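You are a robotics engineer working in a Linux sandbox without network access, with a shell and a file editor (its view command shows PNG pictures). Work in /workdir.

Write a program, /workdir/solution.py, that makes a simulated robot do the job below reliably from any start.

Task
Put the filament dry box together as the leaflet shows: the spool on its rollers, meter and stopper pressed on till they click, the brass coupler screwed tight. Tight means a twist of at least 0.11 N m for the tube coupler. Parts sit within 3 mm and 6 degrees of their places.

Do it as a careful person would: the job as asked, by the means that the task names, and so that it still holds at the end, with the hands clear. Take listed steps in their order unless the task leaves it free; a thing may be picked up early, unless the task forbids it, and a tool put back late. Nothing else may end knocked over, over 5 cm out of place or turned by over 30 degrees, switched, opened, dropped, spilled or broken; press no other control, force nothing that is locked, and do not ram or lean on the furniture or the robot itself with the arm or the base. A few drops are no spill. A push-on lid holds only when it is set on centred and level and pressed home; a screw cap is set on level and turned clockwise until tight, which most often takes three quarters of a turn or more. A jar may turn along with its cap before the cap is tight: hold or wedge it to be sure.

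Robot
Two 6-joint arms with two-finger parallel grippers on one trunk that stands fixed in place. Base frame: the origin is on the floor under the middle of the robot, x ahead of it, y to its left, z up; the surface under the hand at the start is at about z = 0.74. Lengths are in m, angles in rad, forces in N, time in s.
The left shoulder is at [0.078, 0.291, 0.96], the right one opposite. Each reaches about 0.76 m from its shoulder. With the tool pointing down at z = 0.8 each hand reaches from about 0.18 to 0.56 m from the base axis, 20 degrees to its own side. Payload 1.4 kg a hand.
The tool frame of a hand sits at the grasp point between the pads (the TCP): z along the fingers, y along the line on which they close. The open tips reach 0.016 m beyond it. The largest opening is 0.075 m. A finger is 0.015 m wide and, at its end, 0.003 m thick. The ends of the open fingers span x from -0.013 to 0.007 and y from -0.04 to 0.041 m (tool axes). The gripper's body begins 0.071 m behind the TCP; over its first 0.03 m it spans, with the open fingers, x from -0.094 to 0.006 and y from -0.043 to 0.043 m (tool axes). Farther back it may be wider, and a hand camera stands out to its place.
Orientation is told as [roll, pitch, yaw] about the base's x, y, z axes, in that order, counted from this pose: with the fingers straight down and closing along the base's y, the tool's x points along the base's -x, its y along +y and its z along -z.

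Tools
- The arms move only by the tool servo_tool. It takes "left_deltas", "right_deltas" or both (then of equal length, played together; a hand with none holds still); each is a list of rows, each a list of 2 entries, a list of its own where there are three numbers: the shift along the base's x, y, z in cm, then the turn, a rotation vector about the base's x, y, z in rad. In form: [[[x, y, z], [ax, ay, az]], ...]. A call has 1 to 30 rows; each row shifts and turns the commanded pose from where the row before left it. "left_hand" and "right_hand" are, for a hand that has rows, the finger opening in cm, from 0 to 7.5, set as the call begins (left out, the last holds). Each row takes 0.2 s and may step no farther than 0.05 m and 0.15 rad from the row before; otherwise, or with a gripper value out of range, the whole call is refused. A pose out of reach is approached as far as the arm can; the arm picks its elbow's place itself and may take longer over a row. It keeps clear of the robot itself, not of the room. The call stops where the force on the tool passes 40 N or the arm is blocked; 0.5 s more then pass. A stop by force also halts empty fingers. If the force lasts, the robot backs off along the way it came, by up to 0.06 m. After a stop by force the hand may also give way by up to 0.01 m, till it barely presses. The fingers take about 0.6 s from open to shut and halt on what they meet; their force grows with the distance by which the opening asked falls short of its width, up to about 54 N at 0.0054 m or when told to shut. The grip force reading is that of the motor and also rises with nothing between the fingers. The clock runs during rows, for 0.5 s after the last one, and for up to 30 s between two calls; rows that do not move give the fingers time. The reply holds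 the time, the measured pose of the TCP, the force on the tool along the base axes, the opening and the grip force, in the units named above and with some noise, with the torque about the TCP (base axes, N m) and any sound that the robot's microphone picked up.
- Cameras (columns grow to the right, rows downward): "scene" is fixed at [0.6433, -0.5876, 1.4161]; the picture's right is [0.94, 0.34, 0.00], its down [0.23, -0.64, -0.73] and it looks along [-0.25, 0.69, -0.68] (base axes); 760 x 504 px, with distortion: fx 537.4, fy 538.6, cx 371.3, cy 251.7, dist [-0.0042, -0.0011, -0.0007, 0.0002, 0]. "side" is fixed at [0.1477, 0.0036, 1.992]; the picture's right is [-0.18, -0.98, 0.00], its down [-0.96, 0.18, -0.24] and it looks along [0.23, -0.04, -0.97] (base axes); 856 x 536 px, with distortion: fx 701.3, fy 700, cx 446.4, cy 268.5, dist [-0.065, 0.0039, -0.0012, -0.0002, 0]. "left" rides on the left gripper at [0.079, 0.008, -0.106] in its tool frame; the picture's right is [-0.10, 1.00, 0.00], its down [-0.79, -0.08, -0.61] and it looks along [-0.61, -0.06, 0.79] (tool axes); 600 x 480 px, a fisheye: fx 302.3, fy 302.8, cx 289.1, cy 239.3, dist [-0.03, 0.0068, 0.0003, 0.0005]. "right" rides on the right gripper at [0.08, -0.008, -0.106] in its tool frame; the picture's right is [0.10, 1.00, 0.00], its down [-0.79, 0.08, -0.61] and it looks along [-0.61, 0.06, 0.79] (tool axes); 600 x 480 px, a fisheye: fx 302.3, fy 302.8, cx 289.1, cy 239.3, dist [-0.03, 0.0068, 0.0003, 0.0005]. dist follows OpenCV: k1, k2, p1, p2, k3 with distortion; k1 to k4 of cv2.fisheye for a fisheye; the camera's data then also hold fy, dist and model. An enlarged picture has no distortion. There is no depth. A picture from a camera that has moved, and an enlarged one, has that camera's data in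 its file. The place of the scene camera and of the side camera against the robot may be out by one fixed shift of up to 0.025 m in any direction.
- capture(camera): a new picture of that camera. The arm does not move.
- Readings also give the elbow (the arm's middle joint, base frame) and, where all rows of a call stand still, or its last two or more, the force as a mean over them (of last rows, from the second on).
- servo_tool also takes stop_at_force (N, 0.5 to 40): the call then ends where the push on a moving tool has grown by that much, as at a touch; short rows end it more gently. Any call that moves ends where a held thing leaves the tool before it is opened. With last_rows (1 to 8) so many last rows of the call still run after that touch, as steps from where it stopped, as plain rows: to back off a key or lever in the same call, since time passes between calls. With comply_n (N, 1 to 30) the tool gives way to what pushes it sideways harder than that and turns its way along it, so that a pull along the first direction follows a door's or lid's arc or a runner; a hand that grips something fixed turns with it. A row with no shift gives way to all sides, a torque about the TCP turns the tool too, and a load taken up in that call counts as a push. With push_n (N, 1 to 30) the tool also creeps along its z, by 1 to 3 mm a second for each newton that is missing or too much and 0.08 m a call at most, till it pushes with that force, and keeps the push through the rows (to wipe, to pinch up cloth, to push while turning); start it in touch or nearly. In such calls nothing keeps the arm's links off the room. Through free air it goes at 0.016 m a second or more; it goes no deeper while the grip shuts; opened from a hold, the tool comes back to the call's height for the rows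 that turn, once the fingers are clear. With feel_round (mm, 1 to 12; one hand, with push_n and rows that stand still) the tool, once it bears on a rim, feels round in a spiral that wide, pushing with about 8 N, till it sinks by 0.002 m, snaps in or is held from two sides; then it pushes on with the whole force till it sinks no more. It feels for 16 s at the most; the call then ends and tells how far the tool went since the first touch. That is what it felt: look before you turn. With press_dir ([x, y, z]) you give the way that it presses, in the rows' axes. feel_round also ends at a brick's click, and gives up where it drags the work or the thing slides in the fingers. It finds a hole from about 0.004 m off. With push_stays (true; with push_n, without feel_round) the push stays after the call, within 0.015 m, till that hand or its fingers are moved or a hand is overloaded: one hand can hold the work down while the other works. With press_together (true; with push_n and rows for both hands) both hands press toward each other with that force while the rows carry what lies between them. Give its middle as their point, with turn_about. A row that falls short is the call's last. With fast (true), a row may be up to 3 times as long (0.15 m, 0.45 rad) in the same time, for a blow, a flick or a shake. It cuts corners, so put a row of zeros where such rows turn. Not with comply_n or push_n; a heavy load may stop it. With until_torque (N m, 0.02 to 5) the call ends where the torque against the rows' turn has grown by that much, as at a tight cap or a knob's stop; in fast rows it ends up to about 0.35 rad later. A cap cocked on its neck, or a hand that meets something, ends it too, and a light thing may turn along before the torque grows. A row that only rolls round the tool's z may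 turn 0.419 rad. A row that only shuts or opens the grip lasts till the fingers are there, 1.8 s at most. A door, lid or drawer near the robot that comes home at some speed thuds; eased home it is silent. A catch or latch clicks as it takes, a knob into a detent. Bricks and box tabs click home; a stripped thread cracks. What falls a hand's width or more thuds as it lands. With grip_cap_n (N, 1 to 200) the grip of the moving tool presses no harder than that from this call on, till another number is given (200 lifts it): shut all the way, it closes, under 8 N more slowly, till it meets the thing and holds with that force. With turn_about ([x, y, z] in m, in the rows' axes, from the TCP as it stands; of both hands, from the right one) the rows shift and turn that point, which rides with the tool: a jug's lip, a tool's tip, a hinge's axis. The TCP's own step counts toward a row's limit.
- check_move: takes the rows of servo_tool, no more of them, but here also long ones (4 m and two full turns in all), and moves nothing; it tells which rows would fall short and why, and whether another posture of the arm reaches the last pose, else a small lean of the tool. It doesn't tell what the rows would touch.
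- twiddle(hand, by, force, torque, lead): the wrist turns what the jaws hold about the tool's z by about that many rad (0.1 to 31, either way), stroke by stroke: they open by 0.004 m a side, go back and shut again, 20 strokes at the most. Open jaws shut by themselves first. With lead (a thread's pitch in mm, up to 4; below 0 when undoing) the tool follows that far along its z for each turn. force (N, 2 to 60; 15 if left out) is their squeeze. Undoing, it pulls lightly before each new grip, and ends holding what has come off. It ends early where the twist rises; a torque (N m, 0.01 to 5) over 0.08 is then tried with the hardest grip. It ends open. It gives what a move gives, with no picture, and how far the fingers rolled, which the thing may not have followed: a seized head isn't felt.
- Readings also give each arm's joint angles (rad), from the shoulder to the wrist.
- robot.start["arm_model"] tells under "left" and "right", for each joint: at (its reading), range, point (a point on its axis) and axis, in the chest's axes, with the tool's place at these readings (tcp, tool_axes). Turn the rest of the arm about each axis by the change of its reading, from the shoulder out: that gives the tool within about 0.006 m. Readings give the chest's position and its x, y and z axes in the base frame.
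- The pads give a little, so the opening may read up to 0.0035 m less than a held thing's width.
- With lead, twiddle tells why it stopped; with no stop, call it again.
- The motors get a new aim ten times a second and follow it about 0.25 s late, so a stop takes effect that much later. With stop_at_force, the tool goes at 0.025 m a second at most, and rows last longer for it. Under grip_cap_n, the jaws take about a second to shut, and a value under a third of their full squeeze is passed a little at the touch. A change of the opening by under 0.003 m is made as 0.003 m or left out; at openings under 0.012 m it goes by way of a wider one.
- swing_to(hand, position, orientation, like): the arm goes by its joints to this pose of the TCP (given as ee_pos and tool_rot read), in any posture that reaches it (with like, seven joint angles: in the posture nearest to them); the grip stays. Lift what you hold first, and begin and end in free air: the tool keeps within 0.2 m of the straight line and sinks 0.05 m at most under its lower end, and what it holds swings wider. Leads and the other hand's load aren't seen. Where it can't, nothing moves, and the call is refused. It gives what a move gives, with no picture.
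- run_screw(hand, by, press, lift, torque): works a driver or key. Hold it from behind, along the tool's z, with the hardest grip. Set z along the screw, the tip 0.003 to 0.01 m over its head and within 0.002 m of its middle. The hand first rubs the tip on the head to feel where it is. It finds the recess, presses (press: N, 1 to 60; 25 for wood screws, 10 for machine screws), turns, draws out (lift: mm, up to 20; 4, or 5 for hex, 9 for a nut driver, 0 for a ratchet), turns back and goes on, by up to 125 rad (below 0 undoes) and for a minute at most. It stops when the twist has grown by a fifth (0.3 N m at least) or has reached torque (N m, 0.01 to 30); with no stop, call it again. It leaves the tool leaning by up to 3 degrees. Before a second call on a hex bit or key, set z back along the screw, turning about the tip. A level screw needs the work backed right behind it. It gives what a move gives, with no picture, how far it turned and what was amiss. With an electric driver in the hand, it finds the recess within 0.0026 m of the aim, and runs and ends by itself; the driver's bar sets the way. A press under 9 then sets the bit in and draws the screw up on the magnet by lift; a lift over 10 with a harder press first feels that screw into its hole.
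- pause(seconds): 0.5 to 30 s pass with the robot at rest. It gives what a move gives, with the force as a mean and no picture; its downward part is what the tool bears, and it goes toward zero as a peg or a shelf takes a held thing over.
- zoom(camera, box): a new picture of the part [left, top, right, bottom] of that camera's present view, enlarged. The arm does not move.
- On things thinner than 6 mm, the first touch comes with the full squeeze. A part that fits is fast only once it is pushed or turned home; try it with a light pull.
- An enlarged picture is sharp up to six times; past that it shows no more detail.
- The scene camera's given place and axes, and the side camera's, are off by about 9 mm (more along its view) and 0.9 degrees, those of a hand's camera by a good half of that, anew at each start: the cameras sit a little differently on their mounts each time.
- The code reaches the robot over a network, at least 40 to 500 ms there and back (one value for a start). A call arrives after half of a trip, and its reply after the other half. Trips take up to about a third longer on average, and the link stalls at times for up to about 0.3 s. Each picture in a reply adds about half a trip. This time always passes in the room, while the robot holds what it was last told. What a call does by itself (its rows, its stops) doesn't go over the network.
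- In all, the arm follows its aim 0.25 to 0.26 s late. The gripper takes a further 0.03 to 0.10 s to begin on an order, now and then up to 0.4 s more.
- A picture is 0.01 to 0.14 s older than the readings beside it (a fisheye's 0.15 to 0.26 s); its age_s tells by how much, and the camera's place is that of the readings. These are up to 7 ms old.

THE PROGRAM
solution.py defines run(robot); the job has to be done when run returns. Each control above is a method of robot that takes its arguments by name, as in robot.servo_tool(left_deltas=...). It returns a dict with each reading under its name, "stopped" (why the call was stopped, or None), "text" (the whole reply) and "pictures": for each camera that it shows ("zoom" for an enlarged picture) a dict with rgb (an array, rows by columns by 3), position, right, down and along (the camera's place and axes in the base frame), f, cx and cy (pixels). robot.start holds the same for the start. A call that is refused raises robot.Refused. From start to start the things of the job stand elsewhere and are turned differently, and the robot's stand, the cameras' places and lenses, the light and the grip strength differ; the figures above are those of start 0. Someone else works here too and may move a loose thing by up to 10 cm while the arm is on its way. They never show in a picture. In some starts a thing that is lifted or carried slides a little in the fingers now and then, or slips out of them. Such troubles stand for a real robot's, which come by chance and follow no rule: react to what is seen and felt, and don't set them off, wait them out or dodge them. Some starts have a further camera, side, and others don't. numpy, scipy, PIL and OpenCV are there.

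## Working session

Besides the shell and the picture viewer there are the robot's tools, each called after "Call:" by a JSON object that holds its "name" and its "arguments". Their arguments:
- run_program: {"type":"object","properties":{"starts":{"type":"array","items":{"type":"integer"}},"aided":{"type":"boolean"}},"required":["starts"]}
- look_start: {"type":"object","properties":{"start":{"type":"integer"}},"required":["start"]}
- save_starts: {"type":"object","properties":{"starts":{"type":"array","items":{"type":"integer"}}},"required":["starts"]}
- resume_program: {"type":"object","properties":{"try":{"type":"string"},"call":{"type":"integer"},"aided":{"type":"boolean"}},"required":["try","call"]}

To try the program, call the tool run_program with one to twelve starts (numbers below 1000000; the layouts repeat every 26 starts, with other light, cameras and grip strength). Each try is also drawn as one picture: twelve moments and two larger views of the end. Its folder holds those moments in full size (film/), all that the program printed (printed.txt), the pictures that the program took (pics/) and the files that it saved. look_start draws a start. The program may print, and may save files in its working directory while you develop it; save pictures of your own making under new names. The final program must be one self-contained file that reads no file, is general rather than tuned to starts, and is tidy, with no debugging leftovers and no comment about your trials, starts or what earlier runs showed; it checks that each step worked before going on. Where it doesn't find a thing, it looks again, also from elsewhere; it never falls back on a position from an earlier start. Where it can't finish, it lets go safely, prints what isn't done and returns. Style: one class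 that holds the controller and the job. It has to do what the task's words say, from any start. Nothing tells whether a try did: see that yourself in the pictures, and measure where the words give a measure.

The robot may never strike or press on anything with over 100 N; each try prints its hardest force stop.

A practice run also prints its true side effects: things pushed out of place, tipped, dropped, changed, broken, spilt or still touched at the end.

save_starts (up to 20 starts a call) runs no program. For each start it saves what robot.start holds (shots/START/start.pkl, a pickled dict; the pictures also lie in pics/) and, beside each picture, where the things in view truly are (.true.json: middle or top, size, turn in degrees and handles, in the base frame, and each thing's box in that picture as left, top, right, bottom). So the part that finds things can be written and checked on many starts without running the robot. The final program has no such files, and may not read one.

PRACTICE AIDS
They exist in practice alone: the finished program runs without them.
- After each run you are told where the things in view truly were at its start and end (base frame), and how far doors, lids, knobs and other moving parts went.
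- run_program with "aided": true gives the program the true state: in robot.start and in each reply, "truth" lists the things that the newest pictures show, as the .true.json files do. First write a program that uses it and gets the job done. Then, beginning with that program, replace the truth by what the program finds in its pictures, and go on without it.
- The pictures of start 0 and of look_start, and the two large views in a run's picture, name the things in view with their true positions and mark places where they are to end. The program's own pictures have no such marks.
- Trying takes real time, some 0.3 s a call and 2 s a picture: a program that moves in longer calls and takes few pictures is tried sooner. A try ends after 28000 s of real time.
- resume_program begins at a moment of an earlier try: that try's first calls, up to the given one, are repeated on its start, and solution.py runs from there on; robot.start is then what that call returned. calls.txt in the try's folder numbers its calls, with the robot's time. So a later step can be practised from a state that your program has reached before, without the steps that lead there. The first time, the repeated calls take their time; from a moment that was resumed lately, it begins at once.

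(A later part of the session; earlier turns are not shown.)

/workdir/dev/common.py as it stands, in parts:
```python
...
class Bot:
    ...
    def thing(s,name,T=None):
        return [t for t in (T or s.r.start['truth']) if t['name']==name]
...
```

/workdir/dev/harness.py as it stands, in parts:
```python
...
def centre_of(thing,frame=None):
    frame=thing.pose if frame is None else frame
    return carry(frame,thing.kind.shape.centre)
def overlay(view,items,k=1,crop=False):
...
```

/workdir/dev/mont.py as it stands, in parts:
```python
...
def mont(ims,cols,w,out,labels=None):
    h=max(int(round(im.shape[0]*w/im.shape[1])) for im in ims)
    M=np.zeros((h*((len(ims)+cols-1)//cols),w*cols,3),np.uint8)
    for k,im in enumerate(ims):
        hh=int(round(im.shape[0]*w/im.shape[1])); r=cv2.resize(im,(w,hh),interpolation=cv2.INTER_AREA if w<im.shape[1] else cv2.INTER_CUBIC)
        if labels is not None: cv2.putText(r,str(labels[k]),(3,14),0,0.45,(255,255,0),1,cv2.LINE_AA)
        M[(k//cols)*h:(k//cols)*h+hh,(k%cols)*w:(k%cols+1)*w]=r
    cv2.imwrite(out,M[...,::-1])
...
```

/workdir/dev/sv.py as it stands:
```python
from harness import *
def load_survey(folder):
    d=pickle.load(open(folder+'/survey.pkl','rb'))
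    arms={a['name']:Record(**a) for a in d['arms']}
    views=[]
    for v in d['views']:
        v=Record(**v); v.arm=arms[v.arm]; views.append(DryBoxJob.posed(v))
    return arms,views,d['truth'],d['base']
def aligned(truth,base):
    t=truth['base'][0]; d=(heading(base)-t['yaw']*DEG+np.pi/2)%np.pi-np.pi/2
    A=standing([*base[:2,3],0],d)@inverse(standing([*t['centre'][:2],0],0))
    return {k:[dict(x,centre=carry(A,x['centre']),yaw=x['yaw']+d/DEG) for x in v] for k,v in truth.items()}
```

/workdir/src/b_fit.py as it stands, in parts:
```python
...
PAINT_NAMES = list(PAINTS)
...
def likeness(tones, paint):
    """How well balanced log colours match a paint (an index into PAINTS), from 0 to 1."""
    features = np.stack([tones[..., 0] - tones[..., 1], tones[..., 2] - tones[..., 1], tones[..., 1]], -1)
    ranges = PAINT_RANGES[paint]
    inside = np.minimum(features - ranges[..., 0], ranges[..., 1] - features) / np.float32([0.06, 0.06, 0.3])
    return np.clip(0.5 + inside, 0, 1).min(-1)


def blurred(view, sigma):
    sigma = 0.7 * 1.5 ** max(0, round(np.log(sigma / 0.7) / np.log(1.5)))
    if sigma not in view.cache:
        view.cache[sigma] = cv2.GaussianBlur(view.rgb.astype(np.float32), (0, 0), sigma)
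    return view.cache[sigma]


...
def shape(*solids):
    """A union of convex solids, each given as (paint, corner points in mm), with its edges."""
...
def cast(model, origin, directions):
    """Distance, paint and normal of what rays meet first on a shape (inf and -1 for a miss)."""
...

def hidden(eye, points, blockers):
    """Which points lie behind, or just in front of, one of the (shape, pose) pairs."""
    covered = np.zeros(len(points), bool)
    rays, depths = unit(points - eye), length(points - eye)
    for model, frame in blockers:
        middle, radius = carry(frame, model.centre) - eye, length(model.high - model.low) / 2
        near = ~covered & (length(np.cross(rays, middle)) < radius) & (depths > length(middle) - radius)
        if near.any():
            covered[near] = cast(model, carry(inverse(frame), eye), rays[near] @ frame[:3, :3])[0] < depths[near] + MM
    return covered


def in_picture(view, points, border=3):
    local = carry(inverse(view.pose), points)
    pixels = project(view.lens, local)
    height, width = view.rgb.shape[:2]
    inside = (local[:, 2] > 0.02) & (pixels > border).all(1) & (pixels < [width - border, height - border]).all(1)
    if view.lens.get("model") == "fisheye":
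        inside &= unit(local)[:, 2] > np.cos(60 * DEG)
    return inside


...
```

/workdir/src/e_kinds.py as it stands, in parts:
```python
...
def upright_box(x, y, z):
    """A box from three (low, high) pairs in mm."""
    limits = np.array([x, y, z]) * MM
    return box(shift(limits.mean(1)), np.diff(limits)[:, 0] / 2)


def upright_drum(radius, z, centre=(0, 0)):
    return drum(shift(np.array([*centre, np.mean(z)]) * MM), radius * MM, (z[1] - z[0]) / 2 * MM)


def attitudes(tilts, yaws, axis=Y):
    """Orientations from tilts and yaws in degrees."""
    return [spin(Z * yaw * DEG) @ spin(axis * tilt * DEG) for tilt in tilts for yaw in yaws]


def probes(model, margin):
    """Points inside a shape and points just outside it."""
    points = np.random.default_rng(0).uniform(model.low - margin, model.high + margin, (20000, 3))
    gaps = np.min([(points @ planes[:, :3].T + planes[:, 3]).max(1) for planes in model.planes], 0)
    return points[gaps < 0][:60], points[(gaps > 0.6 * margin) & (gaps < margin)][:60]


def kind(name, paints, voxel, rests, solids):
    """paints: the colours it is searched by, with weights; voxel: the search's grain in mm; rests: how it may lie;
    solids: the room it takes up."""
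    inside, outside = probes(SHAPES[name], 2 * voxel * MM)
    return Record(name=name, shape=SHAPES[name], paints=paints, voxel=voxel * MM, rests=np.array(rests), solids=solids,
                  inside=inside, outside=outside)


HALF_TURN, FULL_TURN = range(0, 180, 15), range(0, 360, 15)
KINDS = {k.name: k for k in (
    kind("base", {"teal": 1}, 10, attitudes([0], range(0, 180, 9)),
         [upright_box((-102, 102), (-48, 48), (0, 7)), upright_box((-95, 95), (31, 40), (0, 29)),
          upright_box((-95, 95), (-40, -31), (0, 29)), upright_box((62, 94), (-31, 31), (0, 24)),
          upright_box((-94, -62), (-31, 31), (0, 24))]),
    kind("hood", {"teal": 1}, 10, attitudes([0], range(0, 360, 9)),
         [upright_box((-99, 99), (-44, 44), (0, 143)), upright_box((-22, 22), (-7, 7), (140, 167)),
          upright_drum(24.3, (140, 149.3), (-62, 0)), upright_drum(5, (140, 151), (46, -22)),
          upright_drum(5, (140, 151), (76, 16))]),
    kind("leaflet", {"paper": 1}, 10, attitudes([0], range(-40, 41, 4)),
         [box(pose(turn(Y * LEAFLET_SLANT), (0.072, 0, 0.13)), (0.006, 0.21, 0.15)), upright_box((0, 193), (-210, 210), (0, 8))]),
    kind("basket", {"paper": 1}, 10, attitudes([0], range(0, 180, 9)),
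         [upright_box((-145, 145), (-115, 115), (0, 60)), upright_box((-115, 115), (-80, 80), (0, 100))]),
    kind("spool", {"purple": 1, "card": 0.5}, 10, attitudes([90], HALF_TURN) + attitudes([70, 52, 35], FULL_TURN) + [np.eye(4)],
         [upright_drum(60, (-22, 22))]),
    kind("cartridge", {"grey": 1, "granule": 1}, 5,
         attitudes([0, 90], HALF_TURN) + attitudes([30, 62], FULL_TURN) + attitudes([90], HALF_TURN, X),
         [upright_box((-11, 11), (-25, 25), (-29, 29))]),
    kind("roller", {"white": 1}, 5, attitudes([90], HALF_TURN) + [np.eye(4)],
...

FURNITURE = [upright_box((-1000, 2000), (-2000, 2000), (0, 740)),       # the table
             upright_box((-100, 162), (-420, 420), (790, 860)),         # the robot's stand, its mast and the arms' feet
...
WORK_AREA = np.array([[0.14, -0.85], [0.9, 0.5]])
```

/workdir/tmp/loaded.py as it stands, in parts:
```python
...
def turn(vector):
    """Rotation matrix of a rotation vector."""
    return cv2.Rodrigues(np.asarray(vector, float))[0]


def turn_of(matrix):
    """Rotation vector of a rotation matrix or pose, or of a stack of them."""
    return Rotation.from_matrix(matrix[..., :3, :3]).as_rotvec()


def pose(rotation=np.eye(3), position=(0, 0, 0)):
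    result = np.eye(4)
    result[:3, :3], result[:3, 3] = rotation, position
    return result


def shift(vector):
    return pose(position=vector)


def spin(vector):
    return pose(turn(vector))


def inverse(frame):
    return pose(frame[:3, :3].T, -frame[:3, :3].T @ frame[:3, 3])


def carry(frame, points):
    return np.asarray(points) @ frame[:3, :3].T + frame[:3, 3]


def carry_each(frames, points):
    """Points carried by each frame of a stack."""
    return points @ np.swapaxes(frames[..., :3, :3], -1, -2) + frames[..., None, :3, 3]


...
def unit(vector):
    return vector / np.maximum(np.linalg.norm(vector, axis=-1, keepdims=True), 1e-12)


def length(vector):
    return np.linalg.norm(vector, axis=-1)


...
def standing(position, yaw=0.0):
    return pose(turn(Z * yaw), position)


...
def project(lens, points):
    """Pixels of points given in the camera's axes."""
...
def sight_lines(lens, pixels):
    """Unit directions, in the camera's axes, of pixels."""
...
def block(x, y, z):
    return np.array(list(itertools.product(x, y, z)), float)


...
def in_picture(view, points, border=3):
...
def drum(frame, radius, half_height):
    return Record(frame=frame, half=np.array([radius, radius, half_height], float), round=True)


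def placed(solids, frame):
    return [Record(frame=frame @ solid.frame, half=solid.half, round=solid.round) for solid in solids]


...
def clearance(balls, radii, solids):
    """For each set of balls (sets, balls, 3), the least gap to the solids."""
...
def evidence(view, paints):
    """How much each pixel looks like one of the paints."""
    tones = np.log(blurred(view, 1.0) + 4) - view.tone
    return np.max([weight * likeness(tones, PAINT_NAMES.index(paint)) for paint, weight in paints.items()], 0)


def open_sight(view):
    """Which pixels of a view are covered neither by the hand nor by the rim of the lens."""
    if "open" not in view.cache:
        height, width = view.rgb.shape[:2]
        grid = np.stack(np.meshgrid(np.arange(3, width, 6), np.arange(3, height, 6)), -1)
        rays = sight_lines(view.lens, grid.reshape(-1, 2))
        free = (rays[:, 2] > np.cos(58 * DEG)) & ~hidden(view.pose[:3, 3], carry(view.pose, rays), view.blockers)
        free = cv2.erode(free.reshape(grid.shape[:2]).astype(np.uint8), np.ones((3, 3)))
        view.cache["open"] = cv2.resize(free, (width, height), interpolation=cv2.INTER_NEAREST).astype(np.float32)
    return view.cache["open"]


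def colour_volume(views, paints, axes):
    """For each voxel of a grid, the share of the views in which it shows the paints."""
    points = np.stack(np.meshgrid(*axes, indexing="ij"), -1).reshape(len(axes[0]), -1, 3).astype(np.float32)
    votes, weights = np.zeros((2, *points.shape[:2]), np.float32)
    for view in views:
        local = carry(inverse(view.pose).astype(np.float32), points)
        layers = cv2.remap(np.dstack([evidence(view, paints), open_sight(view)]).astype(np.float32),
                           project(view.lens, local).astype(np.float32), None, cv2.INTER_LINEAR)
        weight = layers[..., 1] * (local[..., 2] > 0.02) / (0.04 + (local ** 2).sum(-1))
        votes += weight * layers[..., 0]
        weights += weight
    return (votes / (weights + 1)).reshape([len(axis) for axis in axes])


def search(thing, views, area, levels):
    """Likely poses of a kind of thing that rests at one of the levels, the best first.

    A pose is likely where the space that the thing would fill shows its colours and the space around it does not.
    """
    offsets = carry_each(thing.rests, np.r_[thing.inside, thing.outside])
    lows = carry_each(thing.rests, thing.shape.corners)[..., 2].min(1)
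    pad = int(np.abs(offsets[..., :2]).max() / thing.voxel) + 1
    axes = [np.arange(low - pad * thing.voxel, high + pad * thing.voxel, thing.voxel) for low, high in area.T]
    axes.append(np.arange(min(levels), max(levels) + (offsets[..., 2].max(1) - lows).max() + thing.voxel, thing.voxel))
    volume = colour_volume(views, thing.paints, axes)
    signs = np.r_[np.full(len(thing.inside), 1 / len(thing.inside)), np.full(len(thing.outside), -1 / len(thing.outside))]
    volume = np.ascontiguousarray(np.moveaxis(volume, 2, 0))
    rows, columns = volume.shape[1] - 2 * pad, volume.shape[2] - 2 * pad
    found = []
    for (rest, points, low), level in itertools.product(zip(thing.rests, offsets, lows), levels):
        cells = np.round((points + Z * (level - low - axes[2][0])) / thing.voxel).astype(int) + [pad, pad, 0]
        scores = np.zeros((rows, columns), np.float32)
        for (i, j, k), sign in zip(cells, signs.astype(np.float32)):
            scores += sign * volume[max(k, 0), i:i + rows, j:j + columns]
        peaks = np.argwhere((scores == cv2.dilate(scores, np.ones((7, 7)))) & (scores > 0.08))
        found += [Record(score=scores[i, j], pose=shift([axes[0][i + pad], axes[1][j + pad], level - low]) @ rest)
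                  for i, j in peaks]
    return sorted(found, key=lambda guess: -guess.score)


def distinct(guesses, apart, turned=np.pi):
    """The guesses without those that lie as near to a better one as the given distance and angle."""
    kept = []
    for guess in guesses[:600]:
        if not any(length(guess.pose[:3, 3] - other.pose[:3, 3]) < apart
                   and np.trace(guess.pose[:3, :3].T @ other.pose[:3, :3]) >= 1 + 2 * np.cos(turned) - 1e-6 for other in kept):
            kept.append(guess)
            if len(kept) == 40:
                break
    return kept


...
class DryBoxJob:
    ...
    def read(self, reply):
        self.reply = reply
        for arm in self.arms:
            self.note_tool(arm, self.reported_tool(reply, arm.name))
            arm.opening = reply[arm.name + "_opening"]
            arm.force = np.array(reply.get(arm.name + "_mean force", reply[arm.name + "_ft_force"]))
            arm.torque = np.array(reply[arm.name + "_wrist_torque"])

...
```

View /workdir/tmp/m.png

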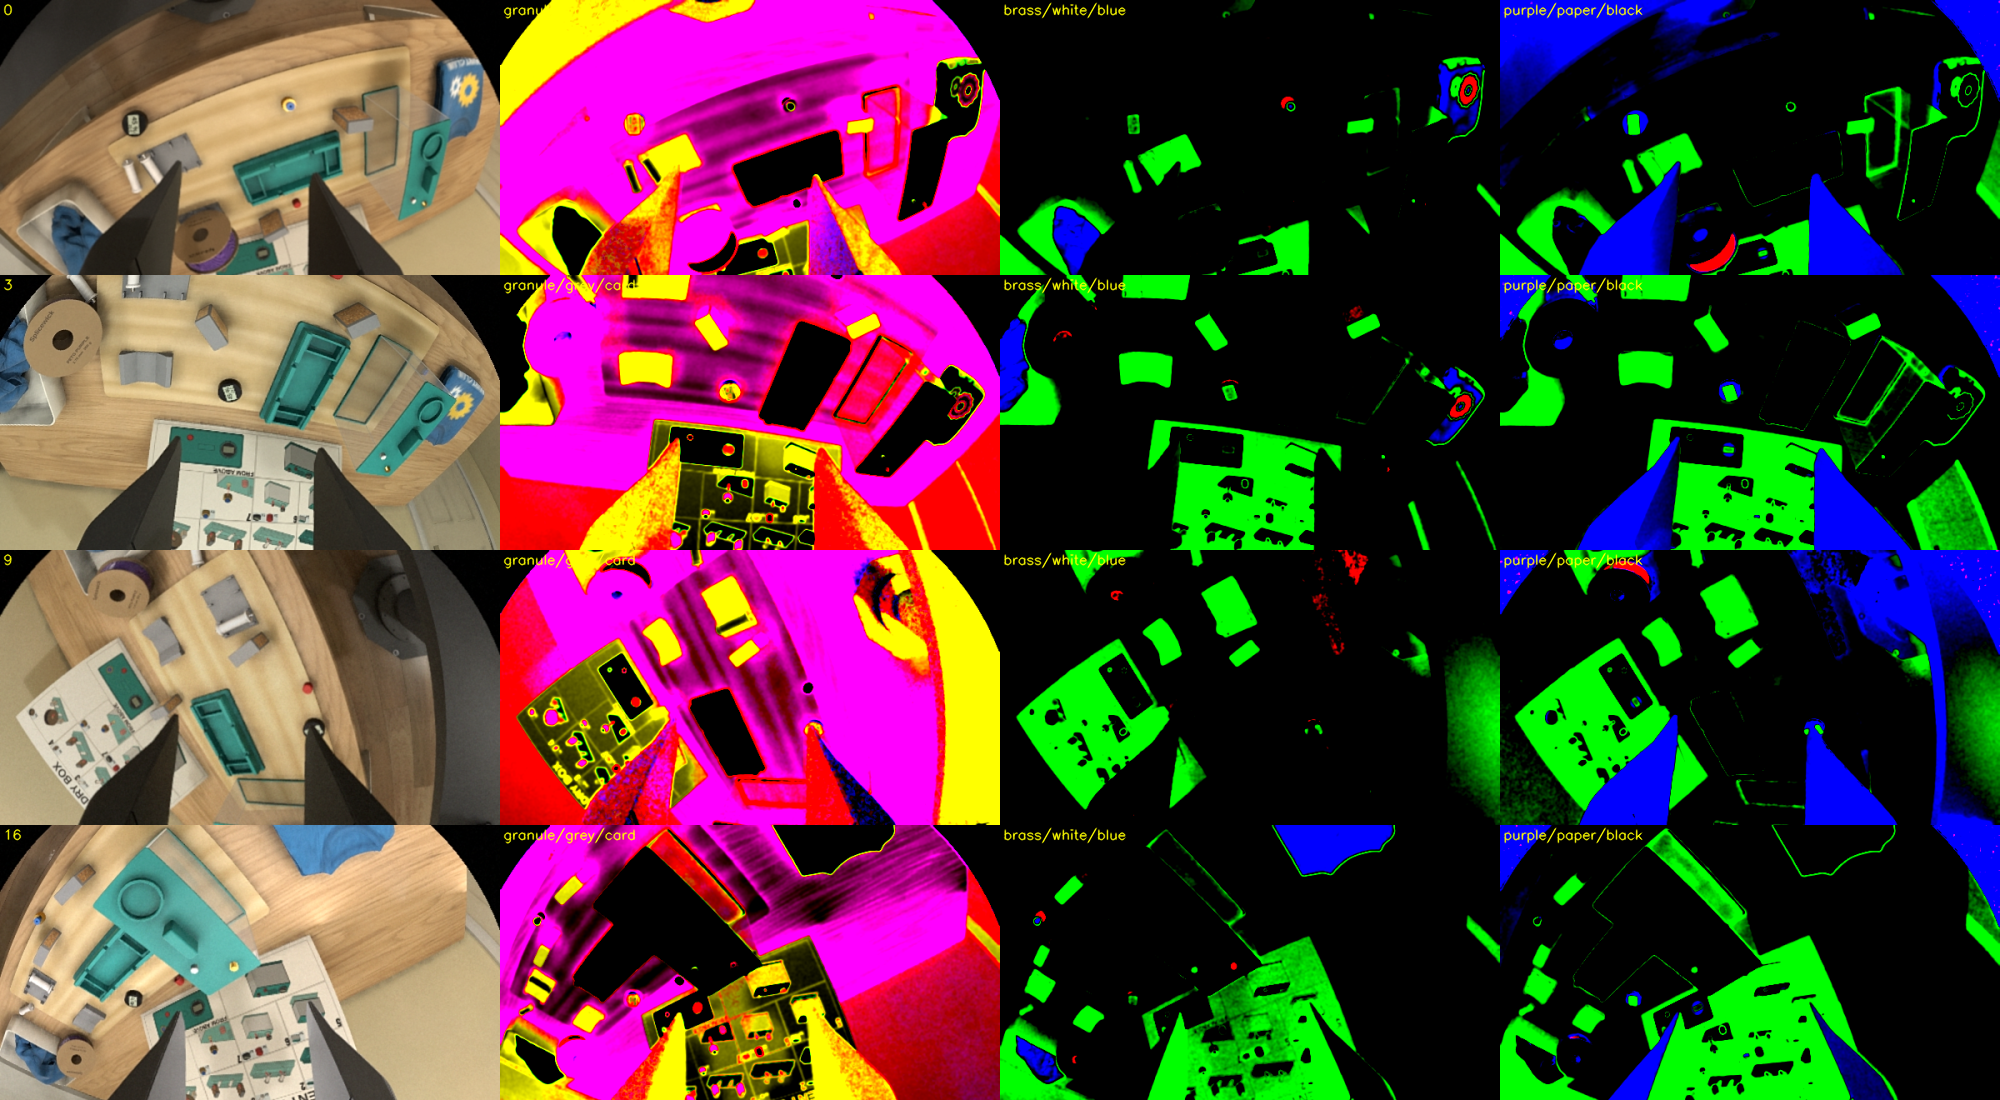

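```bash
cd /workdir; cat > src/f_search.py <<'EOF'


# ---------------------------------------------------------------- searching by colour

def evidence(view, paints):
    """How much each pixel looks like one of the paints."""
    tones = np.log(blurred(view, 1.0) + 4) - view.tone
    return np.max([likeness(tones, PAINT_NAMES.index(paint)) for paint in paints], 0)


def open_sight(view):
    """Which pixels of a view are covered neither by the hand nor by the rim of the lens."""
    if "open" not in view.cache:
        height, width = view.rgb.shape[:2]
        grid = np.stack(np.meshgrid(np.arange(3, width, 6), np.arange(3, height, 6)), -1)
        rays = sight_lines(view.lens, grid.reshape(-1, 2))
        free = (rays[:, 2] > np.cos(58 * DEG)) & ~hidden(view.pose[:3, 3], carry(view.pose, rays), view.blockers)
        free = cv2.erode(free.reshape(grid.shape[:2]).astype(np.uint8), np.ones((3, 3)))
        view.cache["open"] = cv2.resize(free, (width, height), interpolation=cv2.INTER_NEAREST).astype(np.float32)
    return view.cache["open"]


def depth_map(view, others):
    """Distance from the camera to the (shape, pose) pairs, for each pixel of a view."""
    height, width = view.rgb.shape[:2]
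    grid = np.stack(np.meshgrid(np.arange(2, width, 4), np.arange(2, height, 4)), -1)
    depths = first_hits(view.pose[:3, 3], sight_lines(view.lens, grid.reshape(-1, 2)) @ view.pose[:3, :3].T, others)
    depths = np.minimum(depths, 9).reshape(grid.shape[:2]).astype(np.float32)
    return cv2.resize(cv2.erode(depths, np.ones((2, 2))), (width, height), interpolation=cv2.INTER_NEAREST)


def colour_volume(views, paints, axes):
    """For each voxel of a grid, the share of the views in which it shows the paints."""
    points = np.stack(np.meshgrid(*axes, indexing="ij"), -1).reshape(len(axes[0]), -1, 3).astype(np.float32)
    votes, weights = np.zeros((2, *points.shape[:2]), np.float32)
    for view in views:
        local = carry(inverse(view.pose).astype(np.float32), points)
        sight = open_sight(view) * view.cache.get("depth", 9)
        layers = cv2.remap(np.dstack([evidence(view, paints), sight]).astype(np.float32),
                           project(view.lens, local).astype(np.float32), None, cv2.INTER_NEAREST)
        distances = length(local)
        weight = (distances < layers[..., 1]) * (local[..., 2] > 0.02) / (0.04 + distances ** 2)
        votes += weight * layers[..., 0]
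        weights += weight
    return (votes / (weights + 1)).reshape([len(axis) for axis in axes])


@functools.lru_cache
def template(name, rest):
    """Points about a resting thing, with the share of views from above in which each shows the thing's colours."""
    kind, tilt = KINDS[name], KINDS[name].rests[rest][0]
    corners = carry(tilt, kind.shape.corners)
    low, high = corners.min(0), corners.max(0)
    points = np.random.default_rng(0).uniform(low - [2.5, 2.5, 0] * np.array(kind.voxel), high + [2.5, 2.5, 1.5] * np.array(kind.voxel), (2500, 3))
    wanted, shares = [PAINT_NAMES.index(paint) for paint in kind.paints], []
    for k in range(14):
        eye = (low + high) / 2 + turn(Z * k * 2.4) @ turn(Y * 0.23 * np.sqrt(k)) @ Z * 0.4
        local = carry(inverse(tilt), np.r_[[eye], points])
        shares.append(np.isin(cast(kind.shape, local[0], unit(local[1:] - local[0]))[1], wanted))
    shares = np.mean(shares, 0)
    chosen = np.r_[np.flatnonzero(shares >= np.percentile(shares, 100) * 0.65)[:70], np.flatnonzero(shares < 0.25 * shares.max())[:90]]
    return points[chosen], shares[chosen].astype(np.float32), low[2]


def search(kind, views, area, levels):
    """Likely poses of a kind of thing that rests at one of the levels, the best first."""
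    templates = [template(kind.name, rest) for rest in range(len(kind.rests))]
    pad = int(max(length(points[:, :2]).max() for points, _, _ in templates) / kind.voxel) + 1
    axes = [np.arange(low - pad * kind.voxel, high + pad * kind.voxel, kind.voxel) for low, high in area.T]
    top = max(levels) + max(points[:, 2].max() - low for points, _, low in templates)
    axes.append(np.arange(min(levels), top + kind.voxel, kind.voxel))
    volume = np.ascontiguousarray(np.moveaxis(colour_volume(views, kind.paints, axes), 2, 0))
    rows, columns = volume.shape[1] - 2 * pad, volume.shape[2] - 2 * pad
    found = []
    for (tilt, yaws), (points, shares, low) in zip(kind.rests, templates):
        for yaw, level in itertools.product(yaws, levels):
            frame = standing(Z * (level - low), yaw * DEG)
            cells = np.round((carry(frame, points) - Z * axes[2][0]) / kind.voxel).astype(int) + [pad, pad, 0]
            misfit = np.zeros((rows, columns), np.float32)
            for (i, j, k), share in zip(cells, shares):
                misfit += (volume[k, i:i + rows, j:j + columns] - share) ** 2
            scores = 1 - misfit / (shares @ shares)
            peaks = np.argwhere((scores == cv2.dilate(scores, np.ones((7, 7)))) & (scores > 0.15))
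            found += [Record(score=scores[i, j], pose=shift([axes[0][i + pad], axes[1][j + pad], 0]) @ frame @ tilt)
                      for i, j in peaks]
    return sorted(found, key=lambda guess: -guess.score)


def distinct(guesses, apart, turned=np.pi):
    """The guesses without those that lie as near to a better one as the given distance and angle."""
    kept = []
    for guess in guesses[:1500]:
        if not any(length(guess.pose[:3, 3] - other.pose[:3, 3]) < apart
                   and np.trace(guess.pose[:3, :3].T @ other.pose[:3, :3]) >= 1 + 2 * np.cos(turned) - 1e-6 for other in kept):
            kept.append(guess)
            if len(kept) == 30:
                break
    return kept
EOF
python3 - <<'EOF'
import re
s=open('/workdir/src/b_fit.py').read()
old=s[s.index('def hidden('):s.index('def in_picture')]
new='''def first_hits(eye, rays, others):
    """Distance along each ray to the nearest of the (shape, pose) pairs."""
    depths = np.full(len(rays), np.inf)
    for model, frame in others:
        middle, radius = carry(frame, model.centre) - eye, length(model.high - model.low) / 2
        near = np.flatnonzero(rays @ middle > np.sqrt(max(middle @ middle - radius ** 2, 0)) - (length(middle) < radius))
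        if len(near):
            depths[near] = np.minimum(depths[near], cast(model, carry(inverse(frame), eye), rays[near] @ frame[:3, :3])[0])
    return depths


def hidden(eye, points, others):
    """Which points lie behind, or just in front of, one of the (shape, pose) pairs."""
    return first_hits(eye, unit(points - eye), others) < length(points - eye) + MM


'''
open('/workdir/src/b_fit.py','w').write(s.replace(old,new))
s=open('/workdir/src/e_kinds.py').read()
a=s.index('def attitudes'); b=s.index('FURNITURE')
new='''def attitudes(tilts, yaws, axis=Y):
    """Ways to lie: each a tilt with the yaws that it may have, all in degrees."""
    return [(spin(axis * tilt * DEG), yaws) for tilt in tilts]


def kind(name, paints, voxel, rests, solids):
    """paints: the colours it is searched by; voxel: the search's grain in mm; rests: how it may lie;
    solids: the room it takes up."""
    return Record(name=name, shape=SHAPES[name], paints=paints, voxel=voxel * MM, rests=rests, solids=solids)


HALF_TURN, FULL_TURN, FLAT = range(0, 180, 15), range(0, 360, 15), attitudes([0], [0])
KINDS = {k.name: k for k in (
    kind("base", ["teal"], 10, attitudes([0], range(0, 180, 9)),
         [upright_box((-102, 102), (-48, 48), (0, 7)), upright_box((-95, 95), (31, 40), (0, 29)),
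          upright_box((-95, 95), (-40, -31), (0, 29)), upright_box((62, 94), (-31, 31), (0, 24)),
          upright_box((-94, -62), (-31, 31), (0, 24))]),
    kind("hood", ["teal"], 10, attitudes([0], range(0, 360, 9)),
         [upright_box((-99, 99), (-44, 44), (0, 143)), upright_box((-22, 22), (-7, 7), (140, 167)),
          upright_drum(24.3, (140, 149.3), (-62, 0)), upright_drum(5, (140, 151), (46, -22)),
          upright_drum(5, (140, 151), (76, 16))]),
    kind("leaflet", ["paper"], 10, attitudes([0], range(-40, 41, 4)),
         [box(pose(turn(Y * LEAFLET_SLANT), (0.072, 0, 0.13)), (0.006, 0.21, 0.15)), upright_box((0, 193), (-210, 210), (0, 8))]),
    kind("basket", ["paper"], 10, attitudes([0], range(0, 180, 9)),
         [upright_box((-145, 145), (-115, 115), (0, 60)), upright_box((-115, 115), (-80, 80), (0, 100))]),
    kind("spool", ["purple"], 7, attitudes([90], HALF_TURN) + attitudes([70, 52, 35], FULL_TURN) + FLAT,
         [upright_drum(60, (-22, 22))]),
    kind("cartridge", ["grey"], 4,
         attitudes([0, 90], HALF_TURN) + attitudes([30, 62], FULL_TURN) + attitudes([90], HALF_TURN, X),
         [upright_box((-11, 11), (-25, 25), (-29, 29))]),
    kind("roller", ["white"], 4, attitudes([90], HALF_TURN) + FLAT,
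         [upright_drum(8, (-36.5, 36.5)), upright_drum(10.5, (24, 29.6)), upright_drum(10.5, (-29.6, -24))]),
    kind("meter", ["black", "display"], 4, attitudes([0], range(0, 180, 20)), [upright_drum(20.5, (-8, 8))]),
    kind("stopper", ["red"], 4, FLAT + attitudes([90], range(0, 360, 30)), [upright_drum(8.5, (-7.7, 7.7))]),
    kind("coupler", ["brass", "blue"], 4, FLAT + attitudes([100], range(0, 360, 30)),
         [upright_drum(11, (-9, 2.3)), upright_drum(7, (0, 9))]),
)}

'''
open('/workdir/src/e_kinds.py','w').write(s[:a]+new+s[b:])
EOF
cat > tmp/t2.py <<'EOF'
import sys; sys.path.insert(0,'/workdir/dev')
from sv import *
for s in map(int,sys.argv[1:]):
    arms,views,truth,base=load_survey(f'runs/011_start{s}'); T=aligned(truth,base); line=f'{s:2d} '
    for name,K in KINDS.items():
        t0=time.time(); g=distinct(search(K,views,WORK_AREA,[0.743]),max(0.02,0.3*length(K.shape.high-K.shape.low)))
        out=[]; used=[]
        for t in T.get(name,[]):
            d=[length((carry(x.pose,K.shape.centre)-t['centre'])[:2]) for x in g]
            i=int(np.argmin(d)) if d else -1; used.append(i)
            out.append(f'#{i} d{d[i]*1000:.0f} {g[i].score*100:.0f}' if d else 'none')
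        oth=[x.score for i,x in enumerate(g) if i not in used][:1]
        line+=f'| {name[:4]} '+','.join(out)+(f' ({oth[0]*100:.0f}) ' if oth else ' ')
    print(line,round(time.process_time()))
EOF
(python3 tmp/t2.py 0 1 2 3 8 > tmp/o1.txt &  python3 tmp/t2.py 9 14 16 22 23 > tmp/o2.txt; wait); cat tmp/o1.txt tmp/o2.txt
```

```text
 0 | base #0 d6 95 (71) | hood #0 d10 88 (63) | leaf #0 d44 68 (58) | bask #0 d9 70 (46) | spoo #0 d9 85 (77) | cart #16 d5 73,#1 d10 85 (85) | roll #0 d1 96,#5 d3 72 (77) | mete #0 d3 84 (63) | stop #0 d5 69 (18) | coup #1 d4 73 (75)  16
 1 | base #0 d5 94 (69) | hood #0 d3 92 (62) | leaf #10 d73 57 (67) | bask #0 d5 69 (56) | spoo #0 d19 88 (66) | cart #0 d6 86,#29 d7 71 (77) | roll #3 d37 74,#0 d0 93 (77) | mete #0 d3 91 (63) | stop #0 d2 62 (22) | coup #10 d5 68 (76)  30
 2 | base #0 d8 96 (69) | hood #0 d4 93 (69) | leaf #0 d53 71 (64) | bask #0 d17 74 (43) | spoo #2 d24 65 (87) | cart #7 d7 74,#0 d4 93 (83) | roll #0 d3 91,#27 d20 63 (83) | mete #0 d1 92 (66) | stop #0 d4 57 | coup #1 d1 73 (73)  43
 3 | base #0 d7 86 (68) | hood #0 d6 89 (52) | leaf #0 d28 69 (63) | bask #0 d19 61 (50) | spoo #0 d18 50 (38) | cart #0 d2 91,#2 d11 84 (84) | roll #0 d2 82,#7 d7 73 (82) | mete #0 d2 78 (61) | stop #0 d1 82 | coup #3 d70 71 (74)  61
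 8 | base #0 d4 95 (71) | hood #0 d6 95 (69) | leaf #0 d49 72 (70) | bask #0 d25 71 (49) | spoo #0 d28 90 (57) | cart #0 d11 83,#11 d53 74 (83) | roll #0 d2 92,#1 d3 84 (78) | mete #0 d3 84 (66) | stop #0 d4 87 (22) | coup #2 d128 71 (75)  74
 9 | base #0 d9 92 (68) | hood #0 d3 90 (62) | leaf #1 d55 59 (64) | bask #0 d16 67 (51) | spoo #0 d6 72 (52) | cart #16 d16 74,#0 d2 90 (83) | roll #8 d6 74,#0 d3 94 (80) | mete #0 d3 72 (72) | stop #0 d3 81 (15) | coup #3 d224 75 (79)  15
14 | base #0 d3 92 (77) | hood #0 d6 93 (55) | leaf #2 d39 66 (71) | bask #0 d32 67 (53) | spoo #0 d25 90 (67) | cart #0 d1 90,#1 d4 88 (79) | roll #1 d2 92,#0 d1 94 (81) | mete #0 d1 87 (52) | stop #0 d5 85 (22) | coup #1 d256 77 (78)  29
16 | base #0 d7 94 (68) | hood #0 d2 92 (68) | leaf #0 d38 74 (71) | bask #0 d31 63 (46) | spoo #0 d13 65 (53) | cart #0 d2 89,#1 d12 86 (85) | roll #1 d7 80,#0 d0 85 (74) | mete #0 d4 69 (65) | stop #0 d2 84 | coup #7 d1 70 (76)  42
22 | base #0 d5 91 (71) | hood #0 d4 81 (59) | leaf #1 d20 65 (68) | bask #0 d30 71 (50) | spoo #6 d24 46 (86) | cart #9 d10 75,#0 d2 91 (85) | roll #0 d5 93,#3 d5 78 (81) | mete #1 d4 66 (66) | stop #0 d5 81 (19) | coup #14 d2 66 (75)  60
23 | base #0 d4 95 (71) | hood #0 d2 94 (61) | leaf #1 d46 69 (70) | bask #0 d12 72 (52) | spoo #0 d7 91 (70) | cart #3 d9 82,#0 d11 88 (87) | roll #1 d2 82,#0 d1 92 (77) | mete #0 d1 92 (71) | stop #0 d2 90 (30) | coup #9 d0 70 (76)  74
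```

```bash
cd /workdir; python3 - <<'EOF'
s=open('/workdir/src/f_search.py').read()
a=s.index('def evidence'); b=s.index('def open_sight')
s=s[:a]+s[b:]
a=s.index('def colour_volume'); b=s.index('def distinct')
new='''def colour_volumes(views, paints, axes):
    """For each paint and each voxel of a grid, the share of the views in which the voxel shows that paint."""
    points = np.stack(np.meshgrid(*axes, indexing="ij"), -1).reshape(len(axes[0]), -1, 3).astype(np.float32)
    votes = np.zeros((*points.shape[:2], len(paints)), np.float32)
    weights = np.ones((*points.shape[:2], 1), np.float32)
    for view in views:
        local = carry(inverse(view.pose).astype(np.float32), points)
        tones = np.log(blurred(view, 1.0) + 4) - view.tone
        layers = [likeness(tones, PAINT_NAMES.index(paint)) for paint in paints] + [open_sight(view) * view.cache.get("depth", 9)]
        layers = cv2.remap(np.dstack(layers).astype(np.float32), project(view.lens, local).astype(np.float32), None, cv2.INTER_NEAREST)
        distances = length(local)[..., None]
        weight = (distances < layers[..., -1:]) * (local[..., 2:] > 0.02) / (0.04 + distances ** 2)
        votes += weight * layers[..., :-1]
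        weights += weight
    return np.ascontiguousarray((votes / weights).reshape(*map(len, axes), -1).transpose(3, 2, 0, 1))


@functools.lru_cache
def templates(name, rest):
    """For each paint of a resting thing, points about it with the share of the views from above that show them so."""
    kind, tilt = KINDS[name], KINDS[name].rests[rest][0]
    corners = carry(tilt, kind.shape.corners)
    low, high = corners.min(0), corners.max(0)
    points = np.random.default_rng(0).uniform(low - kind.voxel * (X + Y) * 2.5, high + kind.voxel * (2.5 - Z), (3000, 3))
    seen = []
    for k in range(14):
        eye = (low + high) / 2 + turn(Z * k * 2.4) @ turn(Y * 0.23 * np.sqrt(k)) @ Z * 0.4
        local = carry(inverse(tilt), np.r_[[eye], points])
        seen.append(cast(kind.shape, local[0], unit(local[1:] - local[0]))[1])
    result = []
    for paint in kind.paints:
        shares = np.mean(np.array(seen) == PAINT_NAMES.index(paint), 0, np.float32)
        chosen = np.r_[np.flatnonzero(shares >= 0.65 * shares.max())[:50], np.flatnonzero(shares < 0.25 * shares.max())[:80]]
        result.append((points[chosen] - Z * low[2], shares[chosen]))
    return shift(-Z * low[2]) @ tilt, result


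def concordance(volume, cells, shares, size):
    """For each place of a template in a volume, how well the two agree: 1 if fully, 0 if not at all."""
    total, squares, products = np.zeros((3, *size), np.float32)
    for (i, j, k), share in zip(cells, shares - shares.mean()):
        window = volume[k, i:i + size[0], j:j + size[1]]
        total += window
        squares += window * window
        products += share * window
    return 2 * products / (squares - 2 * shares.mean() * total + shares @ shares + 1e-3)


def search(kind, views, area, levels):
    """Likely poses of a kind of thing that rests at one of the levels, the best first."""
    rests = [templates(kind.name, rest) for rest in range(len(kind.rests))]
    every = np.concatenate([points for _, paints in rests for points, _ in paints])
    pad = int(length(every[:, :2]).max() / kind.voxel) + 1
    axes = [np.arange(low - pad * kind.voxel, high + pad * kind.voxel, kind.voxel) for low, high in area.T]
    axes.append(np.arange(min(levels), max(levels) + every[:, 2].max() + kind.voxel, kind.voxel))
    volumes = colour_volumes(views, kind.paints, axes)
    size, found = np.array(volumes.shape[2:]) - 2 * pad, []
    for (_, yaws), (rest, paints) in zip(kind.rests, rests):
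        for yaw, level in itertools.product(yaws, levels):
            frame, scores = standing(Z * level, yaw * DEG), 0
            for volume, (points, shares) in zip(volumes, paints):
                cells = np.round((carry(frame, points) - Z * axes[2][0]) / kind.voxel).astype(int) + [pad, pad, 0]
                scores = scores + concordance(volume, cells, shares, size) / len(paints)
            peaks = np.argwhere((scores == cv2.dilate(scores, np.ones((7, 7)))) & (scores > 0.15))
            found += [Record(score=scores[i, j], pose=shift([axes[0][i + pad], axes[1][j + pad], 0]) @ frame @ rest)
                      for i, j in peaks]
    return sorted(found, key=lambda guess: -guess.score)


'''
open('/workdir/src/f_search.py','w').write(s[:a]+new+s[b:])
EOF
(python3 tmp/t2.py 0 1 2 3 8 > tmp/o1.txt &  python3 tmp/t2.py 9 14 16 22 23 > tmp/o2.txt; wait); cat tmp/o1.txt tmp/o2.txt
```

```text
 0 | base #0 d6 96 (68) | hood #0 d1 88 (48) | leaf #0 d50 61 (54) | bask #0 d16 72 (44) | spoo #1 d21 78 (87) | cart #3 d9 73,#4 d13 73 (87) | roll #0 d1 96,#2 d3 67 (74) | mete #0 d3 77 (26) | stop #0 d2 69 | coup #0 d2 61 (40)  18
 1 | base #0 d5 96 (71) | hood #0 d3 92 (45) | leaf #7 d85 45 (59) | bask #0 d5 70 (45) | spoo #0 d19 90 (69) | cart #1 d12 85,#12 d3 66 (86) | roll #3 d37 68,#0 d0 92 (74) | mete #0 d3 78 (29) | stop #0 d2 58 (17) | coup #0 d2 54 (43)  34
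 2 | base #0 d8 97 (70) | hood #0 d4 95 (58) | leaf #0 d53 69 (60) | bask #0 d7 76 (44) | spoo #1 d17 77 (88) | cart #2 d6 76,#0 d12 90 (90) | roll #0 d3 91,#2 d20 73 (75) | mete #0 d1 82 (33) | stop #0 d2 49 | coup #0 d1 63 (45)  49
 3 | base #0 d8 85 (69) | hood #0 d6 90 (32) | leaf #0 d38 65 (55) | bask #0 d16 61 (46) | spoo #0 d25 52 (38) | cart #3 d13 82,#2 d11 83 (90) | roll #0 d5 79,#5 d7 66 (78) | mete #0 d2 66 (26) | stop #0 d1 83 | coup #0 d3 52 (47)  68
 8 | base #0 d4 96 (69) | hood #0 d5 95 (56) | leaf #0 d60 71 (61) | bask #0 d25 73 (40) | spoo #1 d23 82 (91) | cart #0 d11 85,#17 d43 66 (84) | roll #0 d2 91,#1 d3 83 (75) | mete #0 d1 78 (23) | stop #0 d4 89 | coup #0 d4 39 (36)  83
 9 | base #0 d9 92 (69) | hood #0 d3 93 (44) | leaf #1 d61 49 (58) | bask #0 d19 70 (44) | spoo #0 d14 80 (61) | cart #21 d10 66,#9 d12 72 (90) | roll #2 d6 71,#0 d3 94 (74) | mete #0 d3 55 (28) | stop #0 d1 83 | coup #1 d3 45 (48)  18
14 | base #0 d3 94 (68) | hood #0 d8 93 (48) | leaf #2 d32 60 (66) | bask #0 d22 68 (47) | spoo #0 d25 91 (74) | cart #1 d12 88,#0 d8 89 (88) | roll #1 d2 90,#0 d1 93 (75) | mete #0 d1 77 (20) | stop #0 d5 85 | coup #27 d6 25 (41)  33
16 | base #0 d7 95 (69) | hood #0 d2 92 (54) | leaf #0 d38 68 (62) | bask #0 d31 62 (38) | spoo #0 d13 76 (57) | cart #0 d12 89,#2 d12 88 (89) | roll #1 d7 76,#0 d0 83 (70) | mete #0 d2 56 (18) | stop #0 d2 84 | coup #0 d1 55 (40)  48
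22 | base #0 d5 90 (71) | hood #0 d4 79 (30) | leaf #0 d53 64 (63) | bask #0 d30 72 (46) | spoo #3 d19 62 (89) | cart #3 d10 75,#1 d12 89 (92) | roll #0 d3 93,#4 d5 74 (76) | mete #0 d6 57 (27) | stop #0 d5 82 | coup #0 d2 56 (44)  67
23 | base #0 d4 96 (68) | hood #0 d2 95 (48) | leaf #2 d73 58 (67) | bask #0 d21 75 (42) | spoo #1 d29 79 (91) | cart #3 d11 82,#0 d11 88 (87) | roll #1 d2 78,#0 d1 90 (74) | mete #0 d1 83 (31) | stop #0 d2 91 (20) | coup #0 d4 61 (37)  83
```

```bash
cd /workdir; python3 - <<'EOF'
s=open('/workdir/src/e_kinds.py').read()
a=s.index('def kind('); b=s.index('HALF_TURN, FULL')
new='''def filling(solid):
    """Balls (x, y, z, radius) that fill a box or drum."""
    radius = np.clip(solid.half.min() / 2, min(solid.half.min(), 5 * MM), 20 * MM)
    inner = solid.half - radius
    points = block(*(np.linspace(-half, half, int(np.ceil(half / radius / 0.9)) + 1) for half in inner))
    if solid.round:
        points[:, :2] *= np.minimum(1, inner[0] / np.maximum(length(points[:, :2]), 1e-9))[:, None]
    return np.c_[carry(solid.frame, points), np.full(len(points), radius)]


def kind(name, paints, voxel, rests, solids):
    """paints: the colours it is searched by; voxel: the search's grain in mm; rests: how it may lie;
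    solids: the room it takes up."""
    return Record(name=name, shape=SHAPES[name], paints=paints, voxel=voxel * MM, rests=rests, solids=solids,
                  balls=np.concatenate([filling(solid) for solid in solids]))


'''
open('/workdir/src/e_kinds.py','w').write(s[:a]+new+s[b:])
EOF
cat >> src/f_search.py <<'EOF'


def best_views(views, point, others, count):
    """The views that show a point from nearby and from different sides."""
    usable = []
    for view in views:
        eye = view.pose[:3, 3]
        if in_picture(view, point[None], 12)[0] and not hidden(eye, point[None], [*view.blockers, *others])[0]:
            usable.append(Record(view=view, direction=unit(eye - point), merit=1 / length(eye - point)))
    chosen = []
    while usable and len(chosen) < count:
        best = usable.pop(int(np.argmax([each.merit for each in usable])))
        chosen.append(best.view)
        for each in usable:
            each.merit *= min(1, 0.5 + length(each.direction - best.direction))
    return chosen


def candidates(kind, views, area, levels, things, tries=16):
    """Poses of a kind of thing whose colours and edges the views show where no known thing is, the best first."""
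    others = [(thing.kind.shape, thing.pose) for thing in things]
    solids = [solid for thing in things for solid in placed(thing.kind.solids, thing.pose)]
    for view in views:
        view.cache["depth"] = depth_map(view, others)
    guesses = search(kind, views, area, levels)[:1500]
    if guesses:
        cores = carry_each(np.array([guess.pose for guess in guesses]), kind.balls[::len(kind.balls) // 30 + 1, :3])
        guesses = list(itertools.compress(guesses, clearance(cores, np.zeros(cores.shape[1]), solids) > -0.008))
    grain, found = kind.voxel / MM, []
    for guess in distinct(guesses, 4 * kind.voxel, 28 * DEG)[:tries]:
        if guess.score > 0.55 * guesses[0].score:
            chosen = best_views(views, carry(guess.pose, kind.shape.centre), others, 4)
            result = fit(kind.shape, guess.pose, chosen, [2 * kind.voxel] * 3 + [0.12] * 3,
                         (2.5 * grain, 1.6 * grain, grain, 3, 2.5), 160, others=others)
            result.score = result.support + 0.5 * guess.score
            found.append(result)
    return sorted(found, key=lambda result: -result.score)
EOF
cat > tmp/t4.py <<'EOF'
import sys; sys.path.insert(0,'/workdir/dev')
from sv import *
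ims=[]
for s in (0,1,3,9):
    arms,views,truth,base=load_survey(f'runs/011_start{s}'); T=aligned(truth,base)
    things=[Record(kind=KINDS['base'],pose=base)]
    for name in ('hood','leaflet','basket'):
        c=candidates(KINDS[name],views,WORK_AREA,[0.743],things); print(s,name,[(round(x.support,2),round(x.score,2)) for x in c[:3]],carry(c[0].pose,KINDS[name].shape.centre)*1000,turn_of(c[0].pose)/DEG,T[name][0]['centre']*1000,T[name][0]['yaw'])
        things.append(Record(kind=KINDS[name],pose=c[0].pose))
    for name in('leaflet','basket'):
        th=[t for t in things if t.kind.name==name][0]
        for v in best_views(views,centre_of(th),[],2): ims.append(overlay(v,[(t.kind.shape,t.pose) for t in things]))
mont(ims,4,500,'tmp/m.png')
EOF
python3 tmp/t4.py | sed 's/np.float64//g'
```

```text
0 hood [(np.float32(0.31), np.float32(0.74)), (np.float32(0.27), np.float32(0.7)), (np.float32(0.05), np.float32(0.38))] [478.3 149.9 830.7] [-0.6 -0.  -0.5] [480.1 150.5 829. ] -0.6712368324368171
0 leaflet [(np.float32(0.45), np.float32(0.7)), (np.float32(0.33), np.float32(0.63)), (np.float32(0.24), np.float32(0.48))] [ 720.  -120.6  876.3] [ 0.6  2.9 -5.4] [ 742.9 -122.6  873. ] -95.67123683243682
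0 basket [(np.float32(0.32), np.float32(0.62)), (np.float32(0.21), np.float32(0.57)), (np.float32(0.07), np.float32(0.33))] [ 468.7 -542.5  769.3] [ -0.4   0.1 179.8] [ 466.9 -544.4  770. ] -90.67123683243682
1 hood [(np.float32(0.3), np.float32(0.76)), (np.float32(0.23), np.float32(0.69)), (np.float32(0.04), np.float32(0.38))] [458.4 209.6 828.5] [ 1.3  0.5 -2.6] [457.7 207.4 829. ] -2.5861889896118564
1 leaflet [(np.float32(0.58), np.float32(0.85)), (np.float32(0.15), np.float32(0.42)), (np.float32(0.11), np.float32(0.37))] [683.4 -24.6 874.4] [-0.   3.1  1.4] [705.4 -22.6 873. ] -88.58618898961186
1 basket [(np.float32(0.21), np.float32(0.56)), (np.float32(0.16), np.float32(0.49)), (np.float32(0.14), np.float32(0.35))] [ 437.  -480.7  773.9] [-0.6  0.6  1.3] [ 440.7 -485.2  770. ] -88.58618898961186
3 hood [(np.float32(0.33), np.float32(0.78)), (np.float32(0.31), np.float32(0.75)), (np.float32(0.07), np.float32(0.4))] [460.4 215.7 827.2] [-0.5  0.6  1.1] [458.5 215.4 829. ] 1.0290142006532261
3 leaflet [(np.float32(0.7), np.float32(1.02)), (np.float32(0.61), np.float32(0.88)), (np.float32(0.46), np.float32(0.73))] [714.6  38.1 871.6] [-0.3  3.6  0.3] [736.   39.1 873. ] -88.97098579934678
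3 basket [(np.float32(0.2), np.float32(0.47)), (np.float32(0.16), np.float32(0.46)), (np.float32(0.06), np.float32(0.31))] [ 480.5 -481.9  775. ] [  1.8   1.8 178.7] [ 489.3 -484.   770. ] -87.97098579934678
9 hood [(np.float32(0.36), np.float32(0.82)), (np.float32(0.27), np.float32(0.71)), (np.float32(0.05), np.float32(0.4))] [518.  230.  827.4] [-0.3  0.6 -8.9] [518.  228.5 829. ] -9.023098654093381
9 leaflet [(np.float32(0.66), np.float32(0.94)), (np.float32(0.33), np.float32(0.59)), (np.float32(0.28), np.float32(0.51))] [775.8 -48.4 875.5] [-0.9  3.5  1.6] [798.7 -47.8 873. ] -87.02309865409337
9 basket [(np.float32(0.2), np.float32(0.55)), (np.float32(0.18), np.float32(0.5)), (np.float32(0.1), np.float32(0.35))] [ 540.1 -486.1  769.4] [-1.2  0.5  0.3] [ 540.1 -484.2  770. ] -89.02309865409337
```

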